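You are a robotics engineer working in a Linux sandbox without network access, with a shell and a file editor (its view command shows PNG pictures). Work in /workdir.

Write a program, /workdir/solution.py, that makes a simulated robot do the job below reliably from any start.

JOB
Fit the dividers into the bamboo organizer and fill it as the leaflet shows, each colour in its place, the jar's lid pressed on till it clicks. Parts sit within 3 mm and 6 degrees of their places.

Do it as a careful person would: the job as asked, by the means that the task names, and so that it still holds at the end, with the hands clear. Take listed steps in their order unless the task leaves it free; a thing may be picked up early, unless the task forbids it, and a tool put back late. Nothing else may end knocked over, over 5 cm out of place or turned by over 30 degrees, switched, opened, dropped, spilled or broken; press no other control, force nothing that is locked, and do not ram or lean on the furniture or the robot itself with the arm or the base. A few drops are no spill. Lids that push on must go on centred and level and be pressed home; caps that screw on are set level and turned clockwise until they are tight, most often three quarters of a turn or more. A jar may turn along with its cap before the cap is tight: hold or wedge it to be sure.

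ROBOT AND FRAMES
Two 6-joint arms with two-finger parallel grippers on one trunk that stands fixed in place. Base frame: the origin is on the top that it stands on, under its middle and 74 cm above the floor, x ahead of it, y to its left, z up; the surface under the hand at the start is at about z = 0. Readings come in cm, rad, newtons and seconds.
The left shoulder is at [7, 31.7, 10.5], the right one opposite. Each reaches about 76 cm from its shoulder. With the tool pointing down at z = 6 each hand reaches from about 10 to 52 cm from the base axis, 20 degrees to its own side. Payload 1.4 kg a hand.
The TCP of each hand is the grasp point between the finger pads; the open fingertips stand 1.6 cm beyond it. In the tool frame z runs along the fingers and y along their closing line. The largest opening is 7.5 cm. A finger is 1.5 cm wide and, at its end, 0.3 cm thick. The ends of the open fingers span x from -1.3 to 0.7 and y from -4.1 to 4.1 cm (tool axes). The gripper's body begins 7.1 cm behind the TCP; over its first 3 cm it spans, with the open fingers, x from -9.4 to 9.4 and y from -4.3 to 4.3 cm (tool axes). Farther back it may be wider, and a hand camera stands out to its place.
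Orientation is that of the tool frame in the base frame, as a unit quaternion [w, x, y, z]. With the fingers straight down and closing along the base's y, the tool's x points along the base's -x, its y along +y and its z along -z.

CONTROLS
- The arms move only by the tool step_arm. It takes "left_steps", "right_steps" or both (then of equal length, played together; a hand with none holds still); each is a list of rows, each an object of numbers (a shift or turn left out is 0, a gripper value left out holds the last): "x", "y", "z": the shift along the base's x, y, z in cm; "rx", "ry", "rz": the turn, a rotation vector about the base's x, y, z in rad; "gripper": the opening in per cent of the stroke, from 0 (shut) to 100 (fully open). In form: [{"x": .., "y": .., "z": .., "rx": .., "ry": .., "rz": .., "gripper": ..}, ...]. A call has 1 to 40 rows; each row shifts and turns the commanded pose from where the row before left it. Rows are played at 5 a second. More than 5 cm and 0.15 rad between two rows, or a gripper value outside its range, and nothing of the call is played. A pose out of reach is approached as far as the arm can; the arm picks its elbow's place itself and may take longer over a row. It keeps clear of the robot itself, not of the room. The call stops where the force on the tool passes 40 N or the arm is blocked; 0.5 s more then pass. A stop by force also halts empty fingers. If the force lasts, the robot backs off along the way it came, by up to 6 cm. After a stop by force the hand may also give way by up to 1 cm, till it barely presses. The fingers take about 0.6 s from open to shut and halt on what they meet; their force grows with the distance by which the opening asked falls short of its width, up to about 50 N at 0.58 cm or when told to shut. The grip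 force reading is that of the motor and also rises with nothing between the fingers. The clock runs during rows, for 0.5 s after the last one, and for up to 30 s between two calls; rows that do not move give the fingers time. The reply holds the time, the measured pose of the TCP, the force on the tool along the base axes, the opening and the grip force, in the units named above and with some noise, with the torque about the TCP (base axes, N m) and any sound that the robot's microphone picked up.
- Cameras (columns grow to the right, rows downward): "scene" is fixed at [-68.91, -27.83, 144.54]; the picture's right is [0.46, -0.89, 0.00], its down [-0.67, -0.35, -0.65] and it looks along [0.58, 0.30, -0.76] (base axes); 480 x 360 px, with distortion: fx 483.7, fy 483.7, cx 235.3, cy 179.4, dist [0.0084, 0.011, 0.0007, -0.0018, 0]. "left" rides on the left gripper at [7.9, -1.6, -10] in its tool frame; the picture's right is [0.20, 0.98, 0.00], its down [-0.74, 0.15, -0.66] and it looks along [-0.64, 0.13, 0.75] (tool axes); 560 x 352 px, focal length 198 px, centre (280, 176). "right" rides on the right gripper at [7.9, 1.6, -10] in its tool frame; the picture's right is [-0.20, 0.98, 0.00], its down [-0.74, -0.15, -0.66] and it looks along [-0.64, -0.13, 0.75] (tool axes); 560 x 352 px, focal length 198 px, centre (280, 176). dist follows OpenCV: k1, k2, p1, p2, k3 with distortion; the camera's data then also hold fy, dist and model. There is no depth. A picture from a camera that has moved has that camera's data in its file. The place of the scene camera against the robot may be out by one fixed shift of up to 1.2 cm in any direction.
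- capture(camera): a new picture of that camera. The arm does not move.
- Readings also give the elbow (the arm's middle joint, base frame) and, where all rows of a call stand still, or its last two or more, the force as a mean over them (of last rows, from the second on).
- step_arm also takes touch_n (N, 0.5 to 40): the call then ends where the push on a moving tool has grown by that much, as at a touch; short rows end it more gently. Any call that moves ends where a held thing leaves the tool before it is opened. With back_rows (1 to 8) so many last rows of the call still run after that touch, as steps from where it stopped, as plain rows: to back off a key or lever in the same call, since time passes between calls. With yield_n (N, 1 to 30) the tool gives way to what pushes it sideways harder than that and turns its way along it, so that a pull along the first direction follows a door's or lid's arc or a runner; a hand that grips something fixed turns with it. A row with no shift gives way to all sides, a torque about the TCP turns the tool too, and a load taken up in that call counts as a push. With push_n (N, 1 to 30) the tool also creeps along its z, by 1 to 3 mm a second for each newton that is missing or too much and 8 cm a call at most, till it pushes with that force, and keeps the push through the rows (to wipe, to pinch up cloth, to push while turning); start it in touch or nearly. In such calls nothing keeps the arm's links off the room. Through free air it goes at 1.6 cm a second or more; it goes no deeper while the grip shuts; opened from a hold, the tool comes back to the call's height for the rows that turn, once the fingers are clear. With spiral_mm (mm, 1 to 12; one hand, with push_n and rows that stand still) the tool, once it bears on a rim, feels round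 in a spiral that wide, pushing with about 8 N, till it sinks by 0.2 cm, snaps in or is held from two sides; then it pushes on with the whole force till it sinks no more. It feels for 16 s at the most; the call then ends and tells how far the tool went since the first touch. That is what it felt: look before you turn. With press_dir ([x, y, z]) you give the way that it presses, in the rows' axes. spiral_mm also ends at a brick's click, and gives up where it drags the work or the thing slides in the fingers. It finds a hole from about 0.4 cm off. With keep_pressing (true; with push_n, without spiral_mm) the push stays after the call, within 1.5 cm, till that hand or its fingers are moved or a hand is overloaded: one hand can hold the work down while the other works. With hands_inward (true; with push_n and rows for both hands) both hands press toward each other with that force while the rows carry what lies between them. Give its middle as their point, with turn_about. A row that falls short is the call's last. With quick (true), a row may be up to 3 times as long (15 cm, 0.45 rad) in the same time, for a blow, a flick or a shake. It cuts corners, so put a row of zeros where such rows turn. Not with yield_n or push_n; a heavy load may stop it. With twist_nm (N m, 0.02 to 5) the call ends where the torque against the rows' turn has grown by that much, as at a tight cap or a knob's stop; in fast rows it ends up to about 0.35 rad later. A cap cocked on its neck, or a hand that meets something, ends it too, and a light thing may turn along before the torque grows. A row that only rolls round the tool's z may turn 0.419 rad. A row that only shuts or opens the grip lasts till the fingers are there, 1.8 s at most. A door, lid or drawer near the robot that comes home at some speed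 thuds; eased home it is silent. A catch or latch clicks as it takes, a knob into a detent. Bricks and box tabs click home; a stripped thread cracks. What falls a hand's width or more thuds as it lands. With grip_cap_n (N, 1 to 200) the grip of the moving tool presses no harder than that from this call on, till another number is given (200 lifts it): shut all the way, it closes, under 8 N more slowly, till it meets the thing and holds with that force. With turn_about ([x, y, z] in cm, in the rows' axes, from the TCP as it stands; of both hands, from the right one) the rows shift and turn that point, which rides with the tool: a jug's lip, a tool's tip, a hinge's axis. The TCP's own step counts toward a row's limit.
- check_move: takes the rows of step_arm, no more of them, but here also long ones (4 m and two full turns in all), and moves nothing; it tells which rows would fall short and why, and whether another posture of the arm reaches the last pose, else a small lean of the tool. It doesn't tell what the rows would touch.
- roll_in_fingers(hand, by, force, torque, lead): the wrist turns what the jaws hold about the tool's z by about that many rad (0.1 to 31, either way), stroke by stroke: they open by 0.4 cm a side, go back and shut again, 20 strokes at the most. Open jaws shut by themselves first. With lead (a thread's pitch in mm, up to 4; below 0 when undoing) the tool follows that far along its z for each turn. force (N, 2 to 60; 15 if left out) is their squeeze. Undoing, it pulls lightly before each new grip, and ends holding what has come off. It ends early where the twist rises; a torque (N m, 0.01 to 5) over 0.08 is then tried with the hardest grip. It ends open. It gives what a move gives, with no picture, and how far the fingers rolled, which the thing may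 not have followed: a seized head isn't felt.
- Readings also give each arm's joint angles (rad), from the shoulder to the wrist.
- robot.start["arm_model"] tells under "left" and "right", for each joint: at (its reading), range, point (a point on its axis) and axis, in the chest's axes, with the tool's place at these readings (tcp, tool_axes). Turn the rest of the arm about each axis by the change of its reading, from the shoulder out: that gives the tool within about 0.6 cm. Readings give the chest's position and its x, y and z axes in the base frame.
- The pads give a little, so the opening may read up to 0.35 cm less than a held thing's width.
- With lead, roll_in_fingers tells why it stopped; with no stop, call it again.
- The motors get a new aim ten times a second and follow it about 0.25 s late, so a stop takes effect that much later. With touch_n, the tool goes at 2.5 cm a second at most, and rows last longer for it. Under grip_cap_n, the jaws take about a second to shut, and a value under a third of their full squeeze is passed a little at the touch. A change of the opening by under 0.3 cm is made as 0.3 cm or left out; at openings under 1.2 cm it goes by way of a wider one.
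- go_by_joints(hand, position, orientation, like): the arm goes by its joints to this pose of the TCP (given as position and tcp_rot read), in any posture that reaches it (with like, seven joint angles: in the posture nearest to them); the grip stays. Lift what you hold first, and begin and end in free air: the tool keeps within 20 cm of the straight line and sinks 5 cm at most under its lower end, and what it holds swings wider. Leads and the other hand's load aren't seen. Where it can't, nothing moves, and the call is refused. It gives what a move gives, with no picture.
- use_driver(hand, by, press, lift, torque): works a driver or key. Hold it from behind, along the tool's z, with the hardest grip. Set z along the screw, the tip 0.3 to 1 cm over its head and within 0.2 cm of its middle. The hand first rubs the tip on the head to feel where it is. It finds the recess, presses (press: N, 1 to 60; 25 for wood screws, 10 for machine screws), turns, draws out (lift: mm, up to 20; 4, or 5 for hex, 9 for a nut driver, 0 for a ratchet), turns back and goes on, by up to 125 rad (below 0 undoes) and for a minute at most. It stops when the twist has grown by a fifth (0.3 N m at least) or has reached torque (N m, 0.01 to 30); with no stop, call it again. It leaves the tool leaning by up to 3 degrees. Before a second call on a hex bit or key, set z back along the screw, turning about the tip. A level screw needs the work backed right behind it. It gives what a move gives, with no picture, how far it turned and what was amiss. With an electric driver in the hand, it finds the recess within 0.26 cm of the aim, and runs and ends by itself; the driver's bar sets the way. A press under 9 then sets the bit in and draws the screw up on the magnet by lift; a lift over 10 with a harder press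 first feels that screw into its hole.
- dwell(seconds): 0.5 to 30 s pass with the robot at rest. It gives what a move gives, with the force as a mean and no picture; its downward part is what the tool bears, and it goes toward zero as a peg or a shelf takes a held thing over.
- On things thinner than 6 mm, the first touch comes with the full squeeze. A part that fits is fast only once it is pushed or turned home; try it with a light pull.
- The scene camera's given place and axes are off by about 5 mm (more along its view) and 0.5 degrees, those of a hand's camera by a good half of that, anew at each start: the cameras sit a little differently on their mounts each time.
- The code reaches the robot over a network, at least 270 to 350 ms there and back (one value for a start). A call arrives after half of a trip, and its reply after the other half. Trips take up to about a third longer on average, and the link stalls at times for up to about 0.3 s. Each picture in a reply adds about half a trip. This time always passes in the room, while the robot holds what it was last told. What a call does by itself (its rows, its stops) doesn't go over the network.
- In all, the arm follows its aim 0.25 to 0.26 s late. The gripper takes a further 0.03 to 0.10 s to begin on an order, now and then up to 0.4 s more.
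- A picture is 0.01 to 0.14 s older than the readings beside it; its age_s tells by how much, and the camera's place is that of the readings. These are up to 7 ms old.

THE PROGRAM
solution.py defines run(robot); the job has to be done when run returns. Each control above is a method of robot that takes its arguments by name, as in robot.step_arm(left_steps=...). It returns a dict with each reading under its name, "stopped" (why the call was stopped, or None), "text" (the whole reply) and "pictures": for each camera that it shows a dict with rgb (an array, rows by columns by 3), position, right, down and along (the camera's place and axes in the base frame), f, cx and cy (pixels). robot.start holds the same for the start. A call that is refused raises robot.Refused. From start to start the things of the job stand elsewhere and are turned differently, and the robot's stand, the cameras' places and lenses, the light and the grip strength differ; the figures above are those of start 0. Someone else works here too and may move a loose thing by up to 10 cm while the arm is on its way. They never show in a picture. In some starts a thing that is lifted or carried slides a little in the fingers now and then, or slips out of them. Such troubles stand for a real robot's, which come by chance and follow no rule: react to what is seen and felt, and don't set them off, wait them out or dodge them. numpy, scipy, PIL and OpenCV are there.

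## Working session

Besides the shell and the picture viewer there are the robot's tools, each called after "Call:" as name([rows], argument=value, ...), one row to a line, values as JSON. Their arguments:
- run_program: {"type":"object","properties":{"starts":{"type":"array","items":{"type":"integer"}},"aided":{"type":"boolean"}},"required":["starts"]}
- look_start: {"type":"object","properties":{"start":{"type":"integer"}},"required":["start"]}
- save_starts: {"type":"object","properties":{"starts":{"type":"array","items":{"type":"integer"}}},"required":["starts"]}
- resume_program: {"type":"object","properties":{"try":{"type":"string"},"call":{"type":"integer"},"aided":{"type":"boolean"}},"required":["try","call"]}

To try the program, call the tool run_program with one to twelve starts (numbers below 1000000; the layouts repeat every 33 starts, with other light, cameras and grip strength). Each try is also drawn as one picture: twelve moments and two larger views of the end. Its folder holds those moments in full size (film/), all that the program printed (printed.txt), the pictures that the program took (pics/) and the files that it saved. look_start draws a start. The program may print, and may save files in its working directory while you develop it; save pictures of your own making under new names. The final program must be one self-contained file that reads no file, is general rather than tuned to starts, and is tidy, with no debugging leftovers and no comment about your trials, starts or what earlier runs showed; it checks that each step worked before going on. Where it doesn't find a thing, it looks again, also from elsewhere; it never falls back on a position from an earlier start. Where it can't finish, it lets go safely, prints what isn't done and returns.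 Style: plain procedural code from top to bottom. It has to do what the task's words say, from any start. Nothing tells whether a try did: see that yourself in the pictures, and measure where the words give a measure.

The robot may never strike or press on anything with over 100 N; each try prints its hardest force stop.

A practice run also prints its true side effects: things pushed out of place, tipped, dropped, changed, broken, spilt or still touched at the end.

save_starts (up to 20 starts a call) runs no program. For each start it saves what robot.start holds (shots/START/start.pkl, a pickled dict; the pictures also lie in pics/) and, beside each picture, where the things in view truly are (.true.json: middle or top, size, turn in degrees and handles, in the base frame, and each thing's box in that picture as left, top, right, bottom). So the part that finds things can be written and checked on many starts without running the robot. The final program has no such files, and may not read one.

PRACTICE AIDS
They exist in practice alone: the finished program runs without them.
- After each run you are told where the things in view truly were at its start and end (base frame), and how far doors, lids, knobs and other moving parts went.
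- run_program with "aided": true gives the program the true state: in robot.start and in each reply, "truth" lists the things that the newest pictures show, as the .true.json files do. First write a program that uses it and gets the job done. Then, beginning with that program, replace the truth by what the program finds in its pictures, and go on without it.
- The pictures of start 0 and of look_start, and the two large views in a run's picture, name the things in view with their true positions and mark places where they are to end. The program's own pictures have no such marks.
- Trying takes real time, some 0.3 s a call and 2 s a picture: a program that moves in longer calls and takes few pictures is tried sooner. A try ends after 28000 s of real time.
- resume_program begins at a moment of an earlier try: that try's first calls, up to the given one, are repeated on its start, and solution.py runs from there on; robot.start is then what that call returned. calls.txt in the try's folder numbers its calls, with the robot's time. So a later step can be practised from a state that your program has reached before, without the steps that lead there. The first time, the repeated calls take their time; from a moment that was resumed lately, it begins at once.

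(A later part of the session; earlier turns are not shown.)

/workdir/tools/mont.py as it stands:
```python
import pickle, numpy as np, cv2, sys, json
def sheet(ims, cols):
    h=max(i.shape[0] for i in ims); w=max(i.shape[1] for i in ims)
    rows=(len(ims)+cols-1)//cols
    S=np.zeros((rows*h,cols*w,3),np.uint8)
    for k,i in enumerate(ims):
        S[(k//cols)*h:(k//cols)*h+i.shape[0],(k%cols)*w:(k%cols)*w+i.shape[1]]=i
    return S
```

View /workdir/v/a.png

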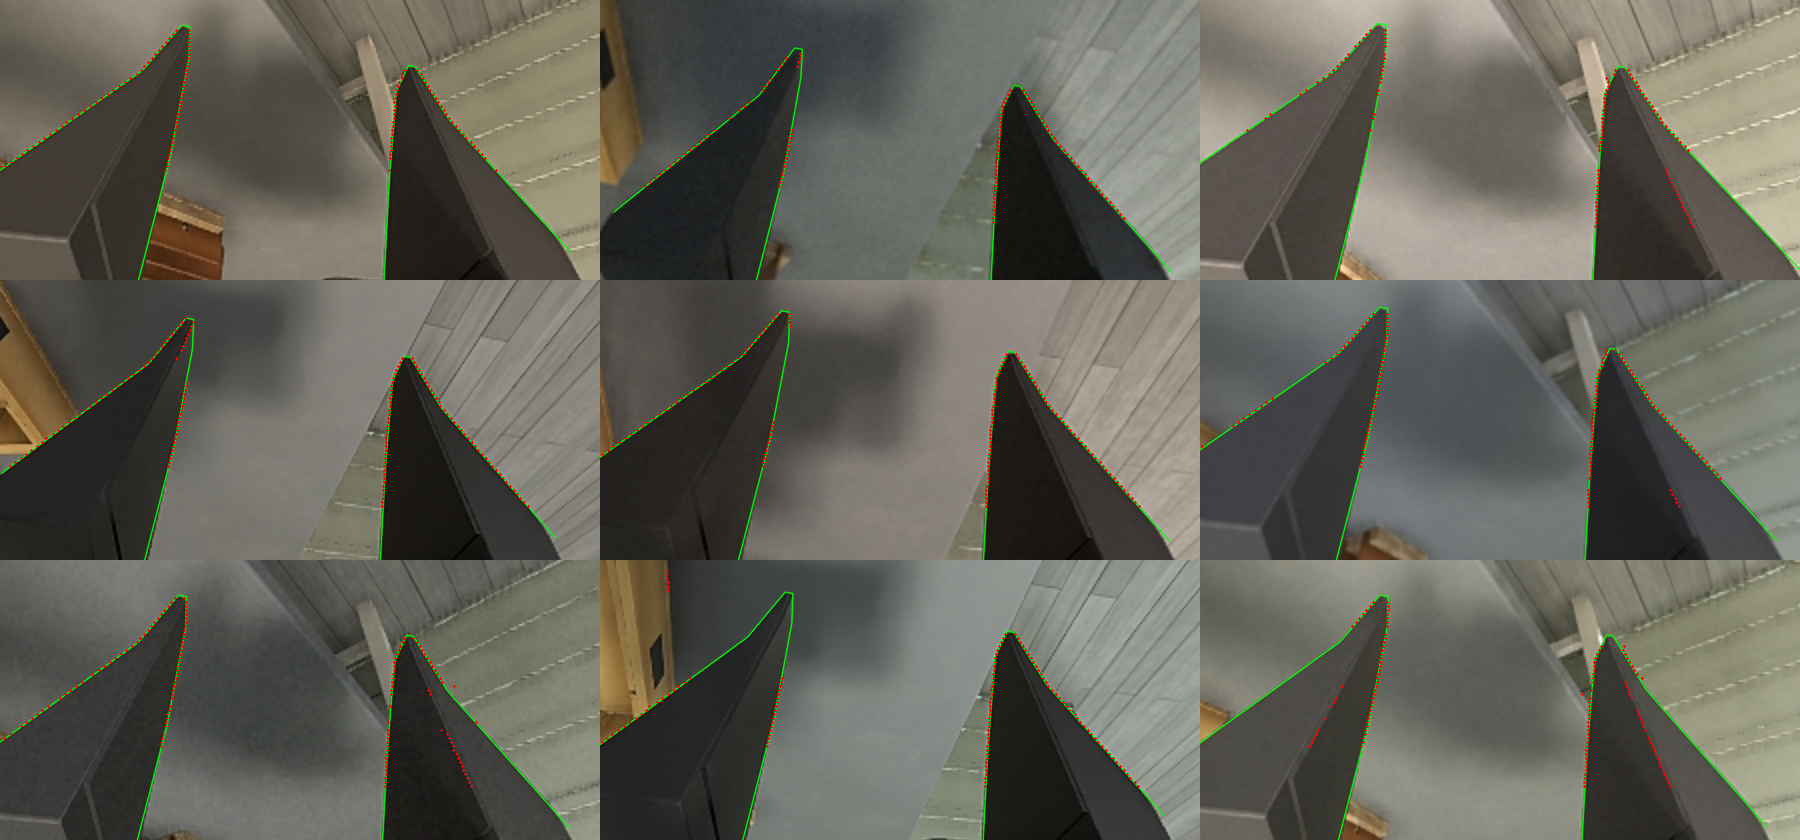

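```bash
cd /workdir; ls; ls src tools runs; wc -l src/*.py tools/*.py; cat build.py; cat src/a_math.py
```

```text
build.py
main.py
pics
runs
shots
solution.py
src
start0
tools
v
runs:
002_start1
004_start0
005_start0
006_start0
007_start1
007_start13
007_start19
007_start21
007_start35
007_start4
008_start35

src:
a_math.py
b_shapes.py
c_filter.py
d_vision.py

tools:
__pycache__
cal1.py
cal2.py
cal3.py
cal4.py
cal5.py
cal6.py
col.py
colstat.py
dev.py
fing.py
geo0.py
kin.py
lab.py
leaf.py
mont.py
t1.py
t2.py
  144 src/a_math.py
  140 src/b_shapes.py
  148 src/c_filter.py
  255 src/d_vision.py
   25 tools/cal1.py
   10 tools/cal2.py
   17 tools/cal3.py
   36 tools/cal4.py
   41 tools/cal5.py
   50 tools/cal6.py
   40 tools/col.py
    3 tools/colstat.py
   29 tools/dev.py
   22 tools/fing.py
   64 tools/geo0.py
   45 tools/kin.py
   56 tools/lab.py
   34 tools/leaf.py
    8 tools/mont.py
   17 tools/t1.py
    7 tools/t2.py
 1191 total
import glob,sys
src=''.join(open(f).read() for f in sorted(glob.glob('/workdir/src/*.py')))
open('/workdir/main.py','w').write(src)
"""Fit the dividers into the bamboo organizer and fill it as the leaflet shows.

The left arm does the work. Its hand camera measures the things, the held part and the
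arm's own error by fitting shape models to the pictures, and one Kalman filter keeps all
of these estimates. Lengths are in cm, angles in rad, and poses are 4 x 4 matrices.
"""
from types import SimpleNamespace

import cv2
import numpy as np
from scipy.spatial import ConvexHull
from scipy.spatial.transform import Rotation

DEG = np.pi / 180
S = SimpleNamespace()


# ---------------------------------------------------------------- poses

def pose(x=0.0, y=0.0, z=0.0, yaw=0.0, pitch=0.0, roll=0.0):
    """Pose from a place and turns about z, y and x. Arrays give a stack of poses."""
    x, y, z, yaw, pitch, roll = np.broadcast_arrays(x, y, z, yaw, pitch, roll)
    ca, sa, cb, sb, cc, sc = (f(a) for a in (yaw, pitch, roll) for f in (np.cos, np.sin))
    zero = np.zeros(x.shape)
    rows = [ca * cb, ca * sb * sc - sa * cc, ca * sb * cc + sa * sc, x,
            sa * cb, sa * sb * sc + ca * cc, sa * sb * cc - ca * sc, y,
            -sb, cb * sc, cb * cc, z, zero, zero, zero, zero + 1]
    return np.stack(rows, -1).reshape(x.shape + (4, 4))


def tool_pose(x, y, z, heading, tilt):
    """Tool pointing down, its fingertips swung out along the heading by the tilt."""
    return pose(x, y, z, heading, np.pi - tilt)


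def inverse(T):
    return np.linalg.inv(T)


def carry(T, points):
    """Points given in the frame T, expressed in the frame that T is given in."""
    return points @ np.swapaxes(T[..., :3, :3], -1, -2) + T[..., None, :3, 3]


def from_twist(twist):
    T = np.eye(4)
    T[:3, :3] = cv2.Rodrigues(np.array(twist[3:], float))[0]
    T[:3, 3] = twist[:3]
    return T


def to_twist(T):
    return np.r_[T[:3, 3], Rotation.from_matrix(T[:3, :3]).as_rotvec()]


def adjoint(T):
    """Matrix that takes a twist from the frame T to the frame that T is given in."""
    R = T[:3, :3]
    return np.block([[R, np.cross(T[:3, 3], R.T).T], [np.zeros((3, 3)), R]])


def difference(start, goal):
    """Shift and turn, both along the base axes, that lead from one pose to another."""
    turn = Rotation.from_matrix(goal[:3, :3] @ start[:3, :3].T).as_rotvec()
    return np.r_[goal[:3, 3] - start[:3, 3], turn]


def shifted(T, step):
    """The pose after a shift and a turn along the base axes."""
    moved = from_twist(step) @ T
    moved[:3, 3] = T[:3, 3] + step[:3]
    return moved


def raised(T, height):
    return pose(z=height) @ T


def yaw_of(T):
    return np.arctan2(T[..., 1, 0], T[..., 0, 0])


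def wrap(angle):
    return (angle + np.pi) % (2 * np.pi) - np.pi


def norm(vectors):
    return np.linalg.norm(vectors, axis=-1)


def unit(vectors):
    return vectors / (norm(vectors)[..., None] + 1e-12)


def combinations(*choices):
    """Every combination of the choices, as one flat array for each of them."""
    return [grid.ravel() for grid in np.meshgrid(*choices, indexing='ij')]


# ---------------------------------------------------------------- the left arm

ARM_BASE = np.array([6.0, 30.0])
SHOULDER_OUT, SHOULDER_UP = 2.0, 10.5
UPPER_ARM, FOREARM, WRIST_LINK, ELBOW_BEND = 26.4, 25.22, 7.37, 0.2404
WRIST_IN_TOOL = np.array([-4.4, 0.0, -16.66, 1.0])
JOINT_RANGE = np.array([[-2.58, 3.01], [-1.53, 2.05], [0.45, 3.05],
                        [-1.535, 1.535], [0.04, 3.1], [-2.059, 2.059]])


def links_of(joints):
    """Frames on the six joints and of the tool, for one or many sets of joint angles."""
    q = np.moveaxis(joints, -1, 0)
    base = pose(*ARM_BASE, SHOULDER_UP, -q[0])
    shoulder = base @ pose(SHOULDER_OUT, pitch=q[1])
    elbow = shoulder @ pose(z=UPPER_ARM, pitch=q[2] - ELBOW_BEND)
    bend = elbow @ pose(z=FOREARM, pitch=q[3] + ELBOW_BEND)
    wrist = bend @ pose(z=WRIST_LINK, roll=np.pi / 2 - q[4])
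    roll = wrist @ pose(yaw=-q[5])
    return base, shoulder, elbow, bend, wrist, roll, roll @ pose(*-WRIST_IN_TOOL[:3])


def joints_for(tools):
    """Joint angles for tool poses, and how far they stay inside the joints' ranges."""
    wrist = tools @ WRIST_IN_TOOL
    out = wrist[..., :2] - ARM_BASE
    azimuth = np.arctan2(out[..., 1], out[..., 0])
    M = pose(yaw=-azimuth) @ tools
    pitch = np.arctan2(M[..., 0, 2], M[..., 2, 2]) % (2 * np.pi)
    r = norm(out) - SHOULDER_OUT - WRIST_LINK * np.sin(pitch)
    z = wrist[..., 2] - SHOULDER_UP - WRIST_LINK * np.cos(pitch)
    cosine = (r * r + z * z - UPPER_ARM ** 2 - FOREARM ** 2) / (2 * UPPER_ARM * FOREARM)
    fold = np.arccos(np.clip(cosine, -1, 1))
    lift = np.arctan2(r, z) - np.arctan2(FOREARM * np.sin(fold), UPPER_ARM + FOREARM * np.cos(fold))
    joints = np.stack([-azimuth, lift, fold + ELBOW_BEND, pitch - lift - fold - ELBOW_BEND,
                       np.pi / 2 + np.arcsin(np.clip(M[..., 1, 2], -1, 1)),
                       -np.arctan2(M[..., 1, 0], M[..., 1, 1])], -1)
    room = np.minimum(joints - JOINT_RANGE[:, 0], JOINT_RANGE[:, 1] - joints).min(-1)
    return joints, np.where(cosine > 0.978, np.minimum(room, 0.978 - cosine), room)


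def joint_screws(joints):
    """The twist in the base frame that a turn of each joint gives the tool."""
    screws = [adjoint(link)[:, axis] for link, axis in zip(links_of(joints), (5, 4, 4, 4, 3, 5))]
    return np.array(screws).T * [-1, 1, 1, 1, -1, -1]
```

```bash
cd /workdir; cat src/b_shapes.py src/c_filter.py
```

```text
# ---------------------------------------------------------------- shapes

def solid(corners, colour):
    """A convex solid with its faces, and its edges as two ends and two face normals."""
    corners = np.array(corners, float)
    hull = ConvexHull(corners)
    normals = hull.equations[:, :3]
    edges = [[*corners[np.delete(triangle, k)], normals[face], normals[other]]
             for face, triangle in enumerate(hull.simplices)
             for k, other in enumerate(hull.neighbors[face])
             if other > face and normals[face] @ normals[other] < 0.9999]
    return dict(corners=corners, planes=np.unique(hull.equations.round(6), axis=0),
                edges=np.array(edges), colour=colour)


def box(xs, ys, zs, colour):
    return solid([(x, y, z) for x in xs for y in ys for z in zs], colour)


def drum(profile, colour):
    """A round solid from pairs of radius and height."""
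    angles = np.arange(24) * 15 * DEG
    return solid([(1.005 * r * np.cos(a), 1.005 * r * np.sin(a), z)
                  for r, z in profile for a in angles], colour)


def between(low, high, cuts, width):
    """The stretches from low to high that cuts of this width leave."""
    ends = [low, *(cut + side * width / 2 for cut in sorted(cuts) for side in (-1, 1)), high]
    return list(zip(ends[::2], ends[1::2]))


def shape(parts):
    """Convex solids joined into one shape."""
    most = max(len(part['planes']) for part in parts)
    corners = np.vstack([part['corners'] for part in parts])
    low, high = corners.min(0), corners.max(0)
    return SimpleNamespace(
        planes=np.array([np.resize(part['planes'], (most, 4)) for part in parts]),
        colours=np.array([COLOUR_NAMES.index(part['colour']) for part in parts]),
        edges=np.vstack([part['edges'] for part in parts]),
        corners=corners, middle=(low + high) / 2, half=(high - low) / 2)


def organizer_shape():
    parts = [box((-10.4, 10.4), (-7.6, 7.6), (0, FLOOR), 'bamboo')]
    for side in (-1, 1):
        parts.append(box((-11, 11), (7.6 * side, 8.2 * side), (0, RIM), 'bamboo'))
        parts.append(box((10.4 * side, 11 * side), (-7.6, 7.6), (0, RIM), 'bamboo'))
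        for xs in between(-10.4, 10.4, GROOVES_X if side > 0 else GROOVES_X[:2], GROOVE):
            parts.append(box(xs, (7.2 * side, 7.6 * side), (FLOOR, RIM), 'bamboo'))
        for ys in between(-7.2, 7.2, GROOVES_Y, GROOVE):
            parts.append(box((10 * side, 10.4 * side), ys, (FLOOR, RIM), 'bamboo'))
    return shape(parts)


def divider_shape(length, notches, notched_on_top):
    whole, cut = ((0, 2), (2, 4)) if notched_on_top else ((2, 4), (0, 2))
    parts = [box((-length / 2, length / 2), (-0.2, 0.2), whole, 'brown')]
    parts += [box(xs, (-0.2, 0.2), cut, 'brown')
              for xs in between(-length / 2, length / 2, notches, NOTCH)]
    return shape(parts)


def rack_shape():
    return shape([box((-4.5, 4.5), (-8.2, 8.2), (0, SLOT_FLOOR), 'pale')] +
                 [box((-4.5, 4.5), ys, (SLOT_FLOOR, 1.7), 'pale')
                  for ys in between(-8.2, 8.2, SLOTS.values(), GROOVE)])


def stand_shape():
    return shape([box((-5.4, 5.4), (-1.8, 1.8), (0, HOLE_FLOOR), 'white')] +
                 [box((-5.4, 5.4), (side * HOLE / 2, side * 1.8), (HOLE_FLOOR, 5.4), 'white')
                  for side in (-1, 1)] +
                 [box(xs, (-HOLE / 2, HOLE / 2), (HOLE_FLOOR, 5.4), 'white')
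                  for xs in between(-5.4, 5.4, (-HOLE_PITCH, 0, HOLE_PITCH), HOLE)])


def polish_shape(colour):
    return shape([drum([(1.65, 0), (1.65, 3.3), (0.85, 4.2)], colour),
                  drum([(0.85, 4.2), (0.8, 8)], colour)])


def lipstick_shape(colour):
    return shape([drum([(1, 0), (1, 2.3)], 'black'), drum([(1, 2.3), (1, 7.2)], colour)])


def finger_shape(side):
    """A finger, with its pad in the plane y = 0."""
    rings = [[(x, side * y, z) for x in xs for y in (0, thick)] for z, xs, thick in
             [(1.6, (-0.1, 0.7), 0.3), (-0.9, (-1.6, 0.7), 1.1), (-6.3, (-7.5, 0.9), 2.7)]]
    return shape([solid(rings[0] + rings[1], 'black'), solid(rings[1] + rings[2], 'black')])


# Mean and spread of each colour's redness, blueness and brightness against the table.
COLOURS = {
    'table': [(0.0, 0.0, -0.1), (0.03, 0.03, 0.28)],
    'white': [(0.02, -0.02, 0.5), (0.03, 0.04, 0.17)],
    'black': [(0.0, 0.0, -1.3), (0.06, 0.06, 0.3)],
    'bamboo': [(0.26, -0.49, 0.0), (0.05, 0.08, 0.4)],
    'pale': [(0.16, -0.26, -0.1), (0.04, 0.06, 0.35)],
    'brown': [(0.39, -0.42, -0.6), (0.07, 0.1, 0.3)],
    'red': [(1.05, 0.02, 0.0), (0.2, 0.06, 0.35)],
    'teal': [(-0.75, 0.0, -0.3), (0.18, 0.05, 0.35)],
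    'yellow': [(0.18, -1.05, 0.15), (0.04, 0.22, 0.35)],
    'blue': [(-0.2, 0.5, -0.25), (0.1, 0.12, 0.35)],
    'pink': [(0.56, 0.16, 0.2), (0.06, 0.05, 0.3)],
    'orange': [(0.7, -0.76, 0.2), (0.07, 0.17, 0.3)],
    'purple': [(0.35, 0.6, -0.2), (0.09, 0.14, 0.35)],
    'green': [(-0.27, -0.22, -0.15), (0.06, 0.05, 0.4)],
}
COLOUR_NAMES = list(COLOURS)
FLOOR, RIM, GROOVE, NOTCH, SLOT_FLOOR = 0.6, 4.6, 0.55, 0.55, 0.5
GROOVES_X, GROOVES_Y = (-5.8, -1.4, 4.4), (-3.0, 1.4)
HOLE, HOLE_PITCH, HOLE_FLOOR = 2.4, 3.4, 2.6
SLOTS = {'first long divider': 3.4, 'second long divider': 6.8, 'first cross divider': -3.4,
         'second cross divider': 0.0, 'short divider': -6.8}
FINGERS = ['finger -', 'finger +']
DIVIDERS = list(SLOTS)
POLISHES = [colour + ' polish' for colour in ('red', 'teal', 'yellow', 'blue')]
LIPSTICKS = [colour + ' lipstick' for colour in ('pink', 'orange', 'purple')]

SHAPES = {
    'organizer': organizer_shape(),
    'rack': rack_shape(),
    **{name: divider_shape(20.6, GROOVES_X, True) for name in DIVIDERS[:2]},
    **{name: divider_shape(15.0, GROOVES_Y, False) for name in DIVIDERS[2:4]},
    'short divider': divider_shape(10.2, [-1.0], False),
    **{name: polish_shape(name.split()[0]) for name in POLISHES},
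    **{name: lipstick_shape(name.split()[0]) for name in LIPSTICKS},
    'stand': stand_shape(),
    'jar': shape([drum([(2.5, 0), (2.5, 6.0)], 'green'), drum([(2.3, 6.0), (2.3, 7)], 'green')]),
    'lid': shape([drum([(2.6, 0), (2.6, 1.4)], 'white')]),
    'leaflet': shape([solid([(x, y, z) for y in (-21, 21)
                             for x, z in ((0, 0), (14, 26.5), (19.3, 0))], 'white')]),
    'finger -': finger_shape(-1),
    'finger +': finger_shape(1),
}


# ---------------------------------------------------------------- estimates

FREE = np.array([50, 50, 50, 1.0, 1.0, 1.0])
ON_TABLE = np.array([1.5, 1.5, 0.01, 0.001, 0.001, 0.15])
HAND_SPREAD = np.repeat([0.13, 0.3 * DEG], 3)
JOINT_ERROR_SPREAD = np.array([0.7, 0.9, 1.0, 4.0, 1.5, 2.0]) * DEG


def start_estimates(start):
    """Set up the joints' errors and a frame for each part of the arm and each shape."""
    names = ['base', 'hand', 'camera', *SHAPES]
    S.frames = {name: SimpleNamespace(parent=None, local=np.eye(4), at=slice(6 * k + 6, 6 * k + 12))
                for k, name in enumerate(names)}
    S.joint_error = np.zeros(6)
    S.covariance = np.diag(np.r_[JOINT_ERROR_SPREAD ** 2, np.zeros(6 * len(names))])
    S.known = []
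    S.mount = inverse(read_pose(start)) @ camera_pose(start['pictures']['left'])
    set_frame('base', None, np.eye(4), [2.0] * 3 + [0.8 * DEG] * 3)
    set_frame('hand', 'arm', np.eye(4), HAND_SPREAD)
    set_frame('camera', 'hand', S.mount, [0.25] * 3 + [0.35 * DEG] * 3)
    for finger in FINGERS:
        set_frame(finger, 'hand', np.eye(4), np.zeros(6))
    # In the middle of the work space the fingertips are read right to some millimetres.
    S.reading = tool_pose(40, 24, 8, 0, 0)
    note_reading(S.reading)
    hold_to('hand', None, S.reading, [0.6] * 3 + [1.0] * 3)
    note_reply(start)


def read_pose(reply):
    T = pose(*reply['left_position'])
    T[:3, :3] = Rotation.from_quat(np.roll(reply['left_tcp_rot'], -1)).as_matrix()
    return T


def camera_pose(picture):
    T = pose(*picture['position'])
    axes = np.array([picture['right'], picture['down'], picture['along']]).T
    T[:3, :3] = Rotation.from_matrix(axes).as_matrix()
    return T


def note_reply(reply):
    S.reply = reply
    S.opening = reply['left_opening']
    for finger, side in zip(FINGERS, (-1, 1)):
        S.frames[finger].local = pose(y=side * S.opening / 2)
    note_reading(read_pose(reply))


def note_reading(reading):
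    """Take in a new pose reading. The farther the hand went, the less its error is known."""
    step = difference(S.reading, reading)
    way = norm(step[:3]) + 15 * norm(step[3:])
    kept = np.exp(-way / 30)
    hand = S.frames['hand']
    hand.local = from_twist(kept * to_twist(hand.local))
    S.covariance[hand.at] *= kept
    S.covariance[:, hand.at] *= kept
    loosen('hand', np.sqrt(1 - kept ** 2) * HAND_SPREAD)
    S.reading, S.joints = reading, joints_for(reading)[0]
    work_out_arm()


def work_out_arm():
    S.arm = links_of(S.joints + S.joint_error)[-1]
    S.screws = joint_screws(S.joints + S.joint_error)


def place_of(name):
    """The estimated pose of a frame in the base frame."""
    if name is None:
        return np.eye(4)
    if name == 'arm':
        return S.frames['base'].local @ S.arm
    return place_of(S.frames[name].parent) @ S.frames[name].local


def relative(name, other):
    return inverse(place_of(other)) @ place_of(name)


def sensitivity(name, other=None):
    """How the pose of a frame against another, in its own axes, depends on the state."""
    rows = np.zeros((6, len(S.covariance)))
    for link, sign in ((name, 1), (other, -1)):
        while link is not None:
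            if link == 'arm':
                rows[:, :6] += sign * adjoint(place_of('base')) @ S.screws
                link = 'base'
            rows[:, S.frames[link].at] += sign * adjoint(place_of(link))
            link = S.frames[link].parent
    return adjoint(inverse(place_of(name))) @ rows


def uncertainty(name, other=None):
    rows = sensitivity(name, other)
    return rows @ S.covariance @ rows.T


def set_frame(name, parent, local, spread):
    """Start a frame anew at this pose, independent of all that was known of it."""
    frame = S.frames[name]
    frame.parent, frame.local = parent, np.array(local)
    S.covariance[frame.at] = 0
    S.covariance[:, frame.at] = 0
    loosen(name, spread)


def loosen(name, spread):
    at = S.frames[name].at
    S.covariance[at, at] += np.diag(np.square(spread))


def attach(name, parent):
    """From now on the frame rides with this parent."""
    frame = S.frames[name]
    change = np.eye(len(S.covariance))
    change[frame.at] = sensitivity(name, parent)
    frame.local, frame.parent = relative(name, parent), parent
    S.covariance = change @ S.covariance @ change.T


def update(name, other, information, twist):
    """Take in that a frame lies off by this twist against another."""
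    rows = sensitivity(name, other)
    spread = S.covariance @ rows.T
    gain = spread @ np.linalg.solve(np.eye(6) + information @ rows @ spread, information)
    S.covariance = S.covariance - gain @ spread.T
    S.covariance = (S.covariance + S.covariance.T) / 2
    change = gain @ twist
    S.joint_error = S.joint_error + change[:6]
    work_out_arm()
    for frame in S.frames.values():
        frame.local = frame.local @ from_twist(change[frame.at])


def hold_to(name, other, target, spread):
    """Take in that a frame lies at this pose against another, within the spread."""
    update(name, other, np.diag(1 / np.square(spread)), to_twist(inverse(relative(name, other)) @ target))


def riding_with(name):
    """A known thing and all that rides with it."""
    return [name] + [rider for other in S.known if S.frames[other].parent == name
                     for rider in riding_with(other)]
```

```bash
cd /workdir; cat src/d_vision.py tools/lab.py tools/cal1.py
```

```text
# ---------------------------------------------------------------- pictures


EDGE_WEIGHT = 0.2
GRIPPER_BODY = np.array([[1.0, -5.2, -6.6], [1.0, 5.2, -6.6], [3, -5.2, -10], [3, 5.2, -10]])


def project(view, points):
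    """Pixels of points given in the camera's frame."""
    return view.focal * points[..., :2] / np.maximum(points[..., 2:], 0.5) + view.centre


def rays_through(view, pixels):
    rays = np.concatenate([(pixels - view.centre) / view.focal, np.ones_like(pixels[..., :1])], -1)
    return rays @ place_of('camera')[:3, :3].T


def sample(image, pixels):
    """The image at these pixels, interpolated. Outside of it the values are 0."""
    flat = pixels.reshape(-1, pixels.shape[-2], 2).astype(np.float32)
    return cv2.remap(image, flat, None, cv2.INTER_LINEAR).reshape(pixels.shape[:-1] + image.shape[2:])


def colour_features(rgb):
    """Redness, blueness and brightness against the colour of the table."""
    light = np.log((rgb + 6) / (S.table_colour + 6))
    red, green, blue = np.moveaxis(light, -1, 0)
    return np.stack([red - green, blue - green, light.max(-1)], -1)


def colour_likelihoods(rgb):
    """For each colour, how well each pixel agrees with it."""
    features = colour_features(cv2.GaussianBlur(rgb, (0, 0), 0.6)).astype(np.float32)
    likely = []
    for mean, spread in np.float32(list(COLOURS.values())):
        distance = np.square((features - mean) / spread) @ np.ones(3, np.float32)
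        likely.append(1 / (spread.prod() * np.square(np.square(1 + distance / 6))))
    return np.array(likely)


def make_view(picture):
    rgb = picture['rgb'].astype(np.float32)
    view = SimpleNamespace(rgb=rgb, focal=picture['f'], likely=colour_likelihoods(rgb), shares={},
                           centre=np.array([picture['cx'], picture['cy']]) - 0.5,
                           reading=camera_pose(picture) @ inverse(S.mount))
    tone = np.sqrt(cv2.GaussianBlur(rgb, (0, 0), 0.7) / S.table_colour.astype(np.float32))
    view.slopes = [cv2.Scharr(tone, -1, *order) / 32 for order in ((1, 0), (0, 1))]
    view.clear = clear_of_hand(view, FINGERS)
    return view


def clear_of_hand(view, fingers):
    """The part of the picture that neither the gripper's body nor these fingers hide."""
    clear = np.zeros(view.rgb.shape[:2], np.float32)
    clear[2:-2, 2:-2] = 1
    outlines = [carry(relative('hand', 'camera'), GRIPPER_BODY)]
    for finger in fingers:
        outlines += np.split(carry(relative(finger, 'camera'), SHAPES[finger].corners), 2)
    for outline in outlines:
        hull = cv2.convexHull(project(view, outline).round().astype(np.int32))
        cv2.fillConvexPoly(clear, hull, 0)
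        cv2.polylines(clear, [hull], True, 0, 5)
    return clear


def cast(rays, names):
    """What the camera's rays meet first: its depth, its colour and its face's normal."""
    origin = place_of('camera')[:3, 3]
    depth = np.where(rays[:, 2] < -0.01, -origin[2] / np.minimum(rays[:, 2], -0.01), 1e4) + 0.01
    colour = np.zeros(len(rays), int)
    normal = np.tile([0.0, 0.0, 1.0], (len(rays), 1))
    for name in names:
        model, T = SHAPES[name], place_of(name)
        start, along = (origin - T[:3, 3]) @ T[:3, :3], rays @ T[:3, :3] + 1e-12
        ends = (model.middle + np.array([[-1], [1]]) * model.half - start)[:, None] / along
        near = np.flatnonzero(ends.min(0).max(-1) <= ends.max(0).min(-1))
        if not len(near):
            continue
        slope = np.einsum('nk,pfk->npf', along[near], model.planes[..., :3], optimize=True) + 1e-14
        reach = -(model.planes[..., :3] @ start + model.planes[..., 3]) / slope
        entries = np.where(slope < 0, reach, -np.inf)
        entry = entries.max(-1)
        entry[(entry > np.where(slope > 0, reach, np.inf).min(-1)) | (entry < 0)] = np.inf
        part = entry.argmin(1)
        first = np.flatnonzero(entry.min(1) < depth[near])
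        hit, part = near[first], part[first]
        depth[hit], colour[hit] = entry[first, part], model.colours[part]
        normal[hit] = model.planes[part, entries[first, part].argmax(-1), :3] @ T[:3, :3].T
    return depth, colour, normal


def visible_edges(view, names, spacing=3.0):
    """Points on the edges of these things that should show, in the first thing's frame.

    Each comes with its pixel, the picture's normal that points out of the thing, the
    colours on its two sides and the way its pixel moves with the first thing's twist.
    """
    to_camera = relative(names[0], 'camera')
    points, tangents = [], []
    for name in names:
        edges, eye = SHAPES[name].edges, relative('camera', name)[:3, 3]
        facing = (edges[:, 2:] * (eye - edges[:, :1])).sum(-1) > 0
        sharp = (edges[:, 2] * edges[:, 3]).sum(-1) < 0.85
        edges = edges[(facing[:, 0] != facing[:, 1]) | (facing[:, 0] & sharp)]
        span, sight = edges[:, 1] - edges[:, 0], edges[:, :2].mean(1) - eye
        length = view.focal * norm(np.cross(span, unit(sight))) / np.maximum(norm(sight), 6)
        ends = np.cumsum(length / spacing)
        marks = np.arange(0.5, ends[-1]) if len(ends) else np.zeros(0)
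        k = np.searchsorted(ends, marks)
        share = 1 - (ends[k] - marks) * spacing / length[k]
        T = relative(name, names[0])
        points.append(carry(T, edges[k, 0] + share[:, None] * span[k]))
        tangents.append(unit(span[k]) @ T[:3, :3].T)
    points, tangents = np.vstack(points), np.vstack(tangents)
    seen = carry(to_camera, points)
    pixels = project(view, seen)
    keep = (seen[:, 2] > 2) & (sample(view.clear, np.vstack([pixels, [0, 0]]))[:-1] > 0.99)
    points, tangents, seen, pixels = points[keep], tangents[keep], seen[keep], pixels[keep]

    along = unit(project(view, seen + 0.01 * tangents @ to_camera[:3, :3].T) - pixels)
    normals = along[:, ::-1] * [1, -1]
    sides = np.vstack([pixels - 0.02 * normals, pixels + 0.02 * normals])
    depth, colour, face = (np.array(np.split(found, 2))
                           for found in cast(rays_through(view, sides), {*S.known, *names}))
    miss = np.abs(depth - seen[:, 2])
    flip = np.where(miss.max(0) < 0.08, colour[1] > colour[0], miss[1] < miss[0])
    normals[flip] *= -1
    colour[:, flip] = colour[::-1, flip]
    shows = (miss.min(0) < 0.08) & (depth.min(0) > seen[:, 2] - 0.08) & (
        (colour[0] != colour[1]) | ((face[0] * face[1]).sum(-1) < 0.85) | (miss.max(0) > 0.3))

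    slope = np.zeros((len(points), 2, 3))
    slope[:, 0, 0] = slope[:, 1, 1] = 1
    slope[:, :, 2] = -seen[:, :2] / seen[:, 2:]
    slope = view.focal / seen[:, 2, None, None] * slope @ to_camera[:3, :3]
    motion = np.concatenate([slope, np.cross(points[:, None], slope)], -1)
    return SimpleNamespace(points=points[shows], pixels=pixels[shows], normals=normals[shows],
                           inner=colour[0, shows], outer=colour[1, shows], motion=motion[shows])


def edges_after(view, names, twist):
    """The visible edges if these things were moved together by the first one's twist."""
    move = place_of(names[0]) @ from_twist(twist) @ inverse(place_of(names[0]))
    before = {name: S.frames[name].local for name in names if S.frames[name].parent not in names}
    for name, local in before.items():
        S.frames[name].local = local @ inverse(place_of(name)) @ move @ place_of(name)
    edges = visible_edges(view, names)
    for name, local in before.items():
        S.frames[name].local = local
    return edges


def colour_share(view, inner, outer):
    """How likely each pixel is to show one colour rather than the other or the background."""
    if (inner, outer) not in view.shares:
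        rivals = {outer, 0, 1, 2} - {inner}
        total = view.likely[inner] + sum(view.likely[rival] for rival in rivals) + 0.3
        view.shares[inner, outer] = view.likely[inner] / total
    return view.shares[inner, outer]


def colour_step(view, edges, pixels, reach):
    """How clearly each edge's own colour ends at these pixels, from -1 to 1."""
    step = np.zeros(pixels.shape[:-1], np.float32)
    for inner, outer in set(zip(edges.inner, edges.outer)):
        own = (edges.inner == inner) & (edges.outer == outer)
        share, offset = colour_share(view, inner, outer), reach * edges.normals[own]
        step[:, own] = sample(share, pixels[:, own] - offset) - sample(share, pixels[:, own] + offset)
    return step


def search_outline(view, edges, prior):
    """The twist, among those that the prior allows, that best fits the colours' outline."""
    outline = np.flatnonzero(edges.inner != edges.outer)
    outline = outline[::1 + len(outline) // 200]
    edges = SimpleNamespace(**{key: value[outline] for key, value in vars(edges).items()})
    metric = np.einsum('nik,nil->kl', edges.motion, edges.motion) / len(outline)
    random = np.random.default_rng(0)
    best = np.zeros((1, 6))
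    for size in (40, 10, 6, 3):
        spread = np.linalg.cholesky(inverse(inverse(2 * prior) + metric / size ** 2))
        draws = np.vstack([best, np.resize(best, (600, 6)) + random.normal(size=(600, 6)) @ spread.T])
        pixels = edges.pixels + np.einsum('nik,mk->mni', edges.motion, draws, optimize=True)
        clear = sample(view.clear, pixels)
        step = sum(colour_step(view, edges, pixels, reach) for reach in (2, 4, 7)) / 3
        score = (step * clear + 0.15 * (1 - clear)).mean(1)
        best = draws[np.argsort(0.004 * (draws @ inverse(prior) * draws).sum(1) - score)[:6]]
    return best[0]


def edge_peaks(view, edges, reach):
    """The clearest steps in the picture along each edge's normal: where, and how clear."""
    steps = np.arange(-reach - 0.5, reach + 0.6, 0.5)
    pixels = edges.pixels + steps[:, None, None] * edges.normals
    along = edges.normals[:, ::-1] * [1, -1]
    slope = sum(sample(view.slopes[k], pixels + side * along) * edges.normals[:, k, None]
                for k in (0, 1) for side in (-1, 0, 1)) / 3
    strength = norm(slope) * (sample(view.clear, pixels) > 0.99)
    fitting = np.where(edges.inner == edges.outer, 0.6,
                       0.3 + np.clip(colour_step(view, edges, pixels, 2), -0.25, 0.7))
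    before, at, after = strength[:-2], strength[1:-1], strength[2:]
    clearness = fitting[1:-1] * at ** 2 / (at ** 2 + 0.025 ** 2) * ((at >= before) & (at > after))
    offsets = steps[1:-1, None] + 0.25 * (after - before) / np.maximum(2 * at - before - after, 1e-9)
    order = np.argsort(-clearness, 0)[:4]
    return np.take_along_axis(offsets, order, 0), np.take_along_axis(clearness, order, 0)


def pull_to_peaks(rows, offsets, clearness, prior, twists, scales):
    """Let each twist settle on the peaks. Gives the best one with its normal equations."""
    for scale in scales:
        left = offsets - (twists @ rows.T)[:, None]
        near = clearness * np.exp(-0.5 * np.minimum(np.square(left / scale), 50))
        total = near.sum(1) + 0.08
        information = np.einsum('mn,nk,nl->mkl', EDGE_WEIGHT * near.sum(1) / total / scale ** 2,
                                rows, rows, optimize=True)
        pull = EDGE_WEIGHT * (near * offsets).sum(1) / total / scale ** 2 @ rows
        score = EDGE_WEIGHT * np.log(total).sum(1) - 0.5 * (twists @ inverse(prior) * twists).sum(1)
        twists = np.linalg.solve(information + inverse(prior), pull[..., None])[..., 0]
    k = score.argmax()
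    return twists[k], information[k], pull[k], near[k].max(0)


def fit(view, names):
    """Fit these things, as one rigid body, to the picture. The estimates stay as they are.

    Gives the twist of the first thing, its information matrix, the share of the outline
    that was found and the outline's length in pixels, or None if too little of it shows.
    """
    prior = uncertainty(names[0], 'camera') + 1e-10 * np.eye(6)
    twist, random = np.zeros(6), np.random.default_rng(0)
    edges = visible_edges(view, names)
    if len(edges.points) < 10:
        return None
    doubt = np.sqrt(np.einsum('nik,kl,nil->n', edges.motion, prior, edges.motion).mean())
    if doubt > 4 and (edges.inner != edges.outer).sum() >= 8:
        twist = search_outline(view, edges, prior)
    for reach, starts in [(12, 60)] * int(doubt > 2) + [(6, 30), (2.5, 1)]:
        if twist.any():
            edges = edges_after(view, names, twist)
        if len(edges.points) < 10:
            return None
        offsets, clearness = edge_peaks(view, edges, reach)
        rows = np.einsum('ni,nik->nk', edges.normals, edges.motion)
        spread = inverse(inverse(2 * prior) + rows.T @ rows / len(rows) / (reach / 5) ** 2)
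        twists = twist + random.normal(size=(starts, 6)) @ np.linalg.cholesky(spread).T
        twists[0] = twist
        scales = np.geomspace(max(reach / 4, 1), 0.7, 7)
        twist, information, pull, found = pull_to_peaks(rows, offsets + rows @ twist, clearness,
                                                        prior, twists, scales)
    outline = edges.inner != edges.outer
    return SimpleNamespace(twist=np.linalg.solve(information + 1e-4 * inverse(prior), pull),
                           information=information, length=3 * outline.sum(),
                           share=(found[outline] > 0.1).mean() if outline.any() else 0.0)
import sys,pickle,copy,time; sys.path.insert(0,'/workdir'); sys.path.insert(0,'/workdir/tools')
import main as M
from main import *
from mont import sheet
np.set_printoptions(precision=2,suppress=True,linewidth=170)
def truth_things(tr):
    """name -> pose from a truth list"""
    out={}; ds=[]
    for t in tr:
        n=t['name']; c=t['centre'] if 'centre' in t else None
        if c is None: continue
        T=pose(c[0],c[1],t['foot_top_z'][0],t['yaw']*DEG)
        if 'divider' in n: ds.append((n,T)); continue
        n={'bamboo organizer':'organizer','lipstick stand':'stand','cotton swab jar':'jar','jar lid':'lid'}.get(n,n.replace('nail ',''))
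        if n in SHAPES and n!='leaflet': out[n]=T
    if len(ds)==5:
        c=np.mean([T[:3,3] for n,T in ds],0); R=pose(c[0],c[1],0,yaw_of(ds[0][1])); out['rack']=R
        for n,T in ds:
            y=(inverse(R)@T)[1,3]; out[min(SLOTS,key=lambda k:abs(SLOTS[k]-y))]=T
    return out
def load7(n):
    L=pickle.load(open(f'/workdir/runs/007_start{n}/log.pkl','rb')); T={}
    for l in [L[0]['start']]+L[1:]:
        for k,v in truth_things(l['truth']).items(): T.setdefault(k,v)
    return L[0]['start'],L[1:-1],T
def overlay(view,names=None,k=2,crop=None,mask=True):
    im=cv2.resize(view.rgb[...,::-1].astype(np.uint8),None,fx=k,fy=k,interpolation=cv2.INTER_CUBIC)
    for n in names or S.known:
        e=visible_edges(view,[n])
        for p,a,b in zip(e.pixels,e.inner,e.outer):
            q=((p+0.5)*k-0.5); cv2.circle(im,(int(q[0]*16),int(q[1]*16)),12,(0,255,0) if a!=b else (255,255,0),-1,cv2.LINE_AA,4)
    if mask:
        c=cv2.resize(view.clear,None,fx=k,fy=k,interpolation=cv2.INTER_NEAREST); im[cv2.morphologyEx(c,cv2.MORPH_GRADIENT,np.ones((2,2)))>0]=(255,0,255)
    if crop: im=im[crop[1]*k:crop[3]*k,crop[0]*k:crop[2]*k]
    return im
def table_colour(L):
    px=np.vstack([l['pic']['rgb'][:130:4,::4].reshape(-1,3) for l in L]).astype(float)
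    c=np.median(px,0)
    for tol in (0.3,0.15,0.08,0.05):
        f=np.log((px+6)/(c+6)); m=(np.abs(f[:,0]-f[:,1])<tol)&(np.abs(f[:,2]-f[:,1])<tol)&(np.abs(f[:,1])<0.5)
        c=np.median(px[m],0)
    return c
def setview(l):
    note_reply(l['r']); v=make_view(l['pic']); note_reading(v.reading); return v
PAL=np.array([(90,90,90),(255,255,255),(0,0,0),(230,180,90),(250,240,190),(120,50,20),(255,0,0),(0,200,200),(255,255,0),(0,0,255),(255,130,200),(255,120,0),(150,0,200),(0,220,0)],float)[:,::-1]
def classes(v): return np.einsum('cyx,ck->yxk',v.likely/(v.likely.sum(0)+0.5),PAL).astype(np.uint8)
def debug_fit(v,names):
    ims=[]; orig=M.edge_peaks
    def eo(view,e,reach):
        o,c=orig(view,e,reach); im=view.rgb[...,::-1].astype(np.uint8).copy()
        for p,n,a,b in zip(e.pixels,e.normals,o[0],c[0]):
            if b>0.02: cv2.line(im,tuple((p*16).astype(int)),tuple(((p+n*a)*16).astype(int)),(0,int(255*min(1,2*b)),int(255*(1-min(1,2*b)))),1,cv2.LINE_AA,4)
            cv2.circle(im,tuple(p.round().astype(int)),0,(255,0,0),-1)
        cv2.putText(im,str(reach),(5,20),0,0.6,(0,0,255),2); ims.append(im[:260]); return o,c
    M.edge_peaks=eo; r=fit(v,names); M.edge_peaks=orig
    cv2.imwrite('/workdir/v/a.png',sheet([classes(v)[:260]]+ims,3)); return r
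from lab import *
st=int(sys.argv[1])
start,L,T=load7(st); start_estimates(start); S.table_colour=table_colour(L)
for n,P in T.items():
    if 'divider' in n: set_frame(n,'rack',pose(0,SLOTS[n],0.5),[.1,.03,.01,.01,.001,.002])
    else: set_frame(n,None,P,[.04,.04,.001,1e-4,1e-4,0.3*DEG])
    S.known.append(n)
out=[]
order=[l for l in L if l['tag']=='org']+[l for l in L if l['tag']!='org']
for k,l in enumerate(order):
    t0=time.time(); v=setview(l); msg=''; H0=place_of('hand')
    r=fit(v,S.known)
    if r and r.share>0.7: update('organizer','camera',0.1*r.information,r.twist); msg+=' all %.2f'%r.share
    else: print(k,'skipped',r and r.share); continue
    for n in ['organizer','rack','stand','jar']+POLISHES+LIPSTICKS+['lid']:
        r=fit(v,riding_with(n))
        if r is None or r.length<40: continue
        ok=r.share>0.6
        if not ok: msg+=f' {n[:4]}:{r.share:.2f}!'
        if ok: update(n,'camera',r.information,r.twist)
    tw=difference(H0,place_of('hand'))
    if len(sys.argv)>2: print(k,l['tag'],'jump',tw[:3],tw[3:]/DEG,msg,'%.1fs'%(time.time()-t0))
    out.append(dict(l=l,frames=copy.deepcopy(S.frames),je=S.joint_error.copy(),mount=S.mount,table=S.table_colour,known=S.known))
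print(st,'joints',S.joint_error/DEG,'base',to_twist(S.frames['base'].local)*[1,1,1,57,57,57],'mount',difference(S.mount,S.frames['camera'].local)*[1,1,1,57,57,57], np.sqrt(np.diag(uncertainty('camera','hand')))[:3])
pickle.dump(out,open(f'/workdir/v/cal{st}.pkl','wb'))
```

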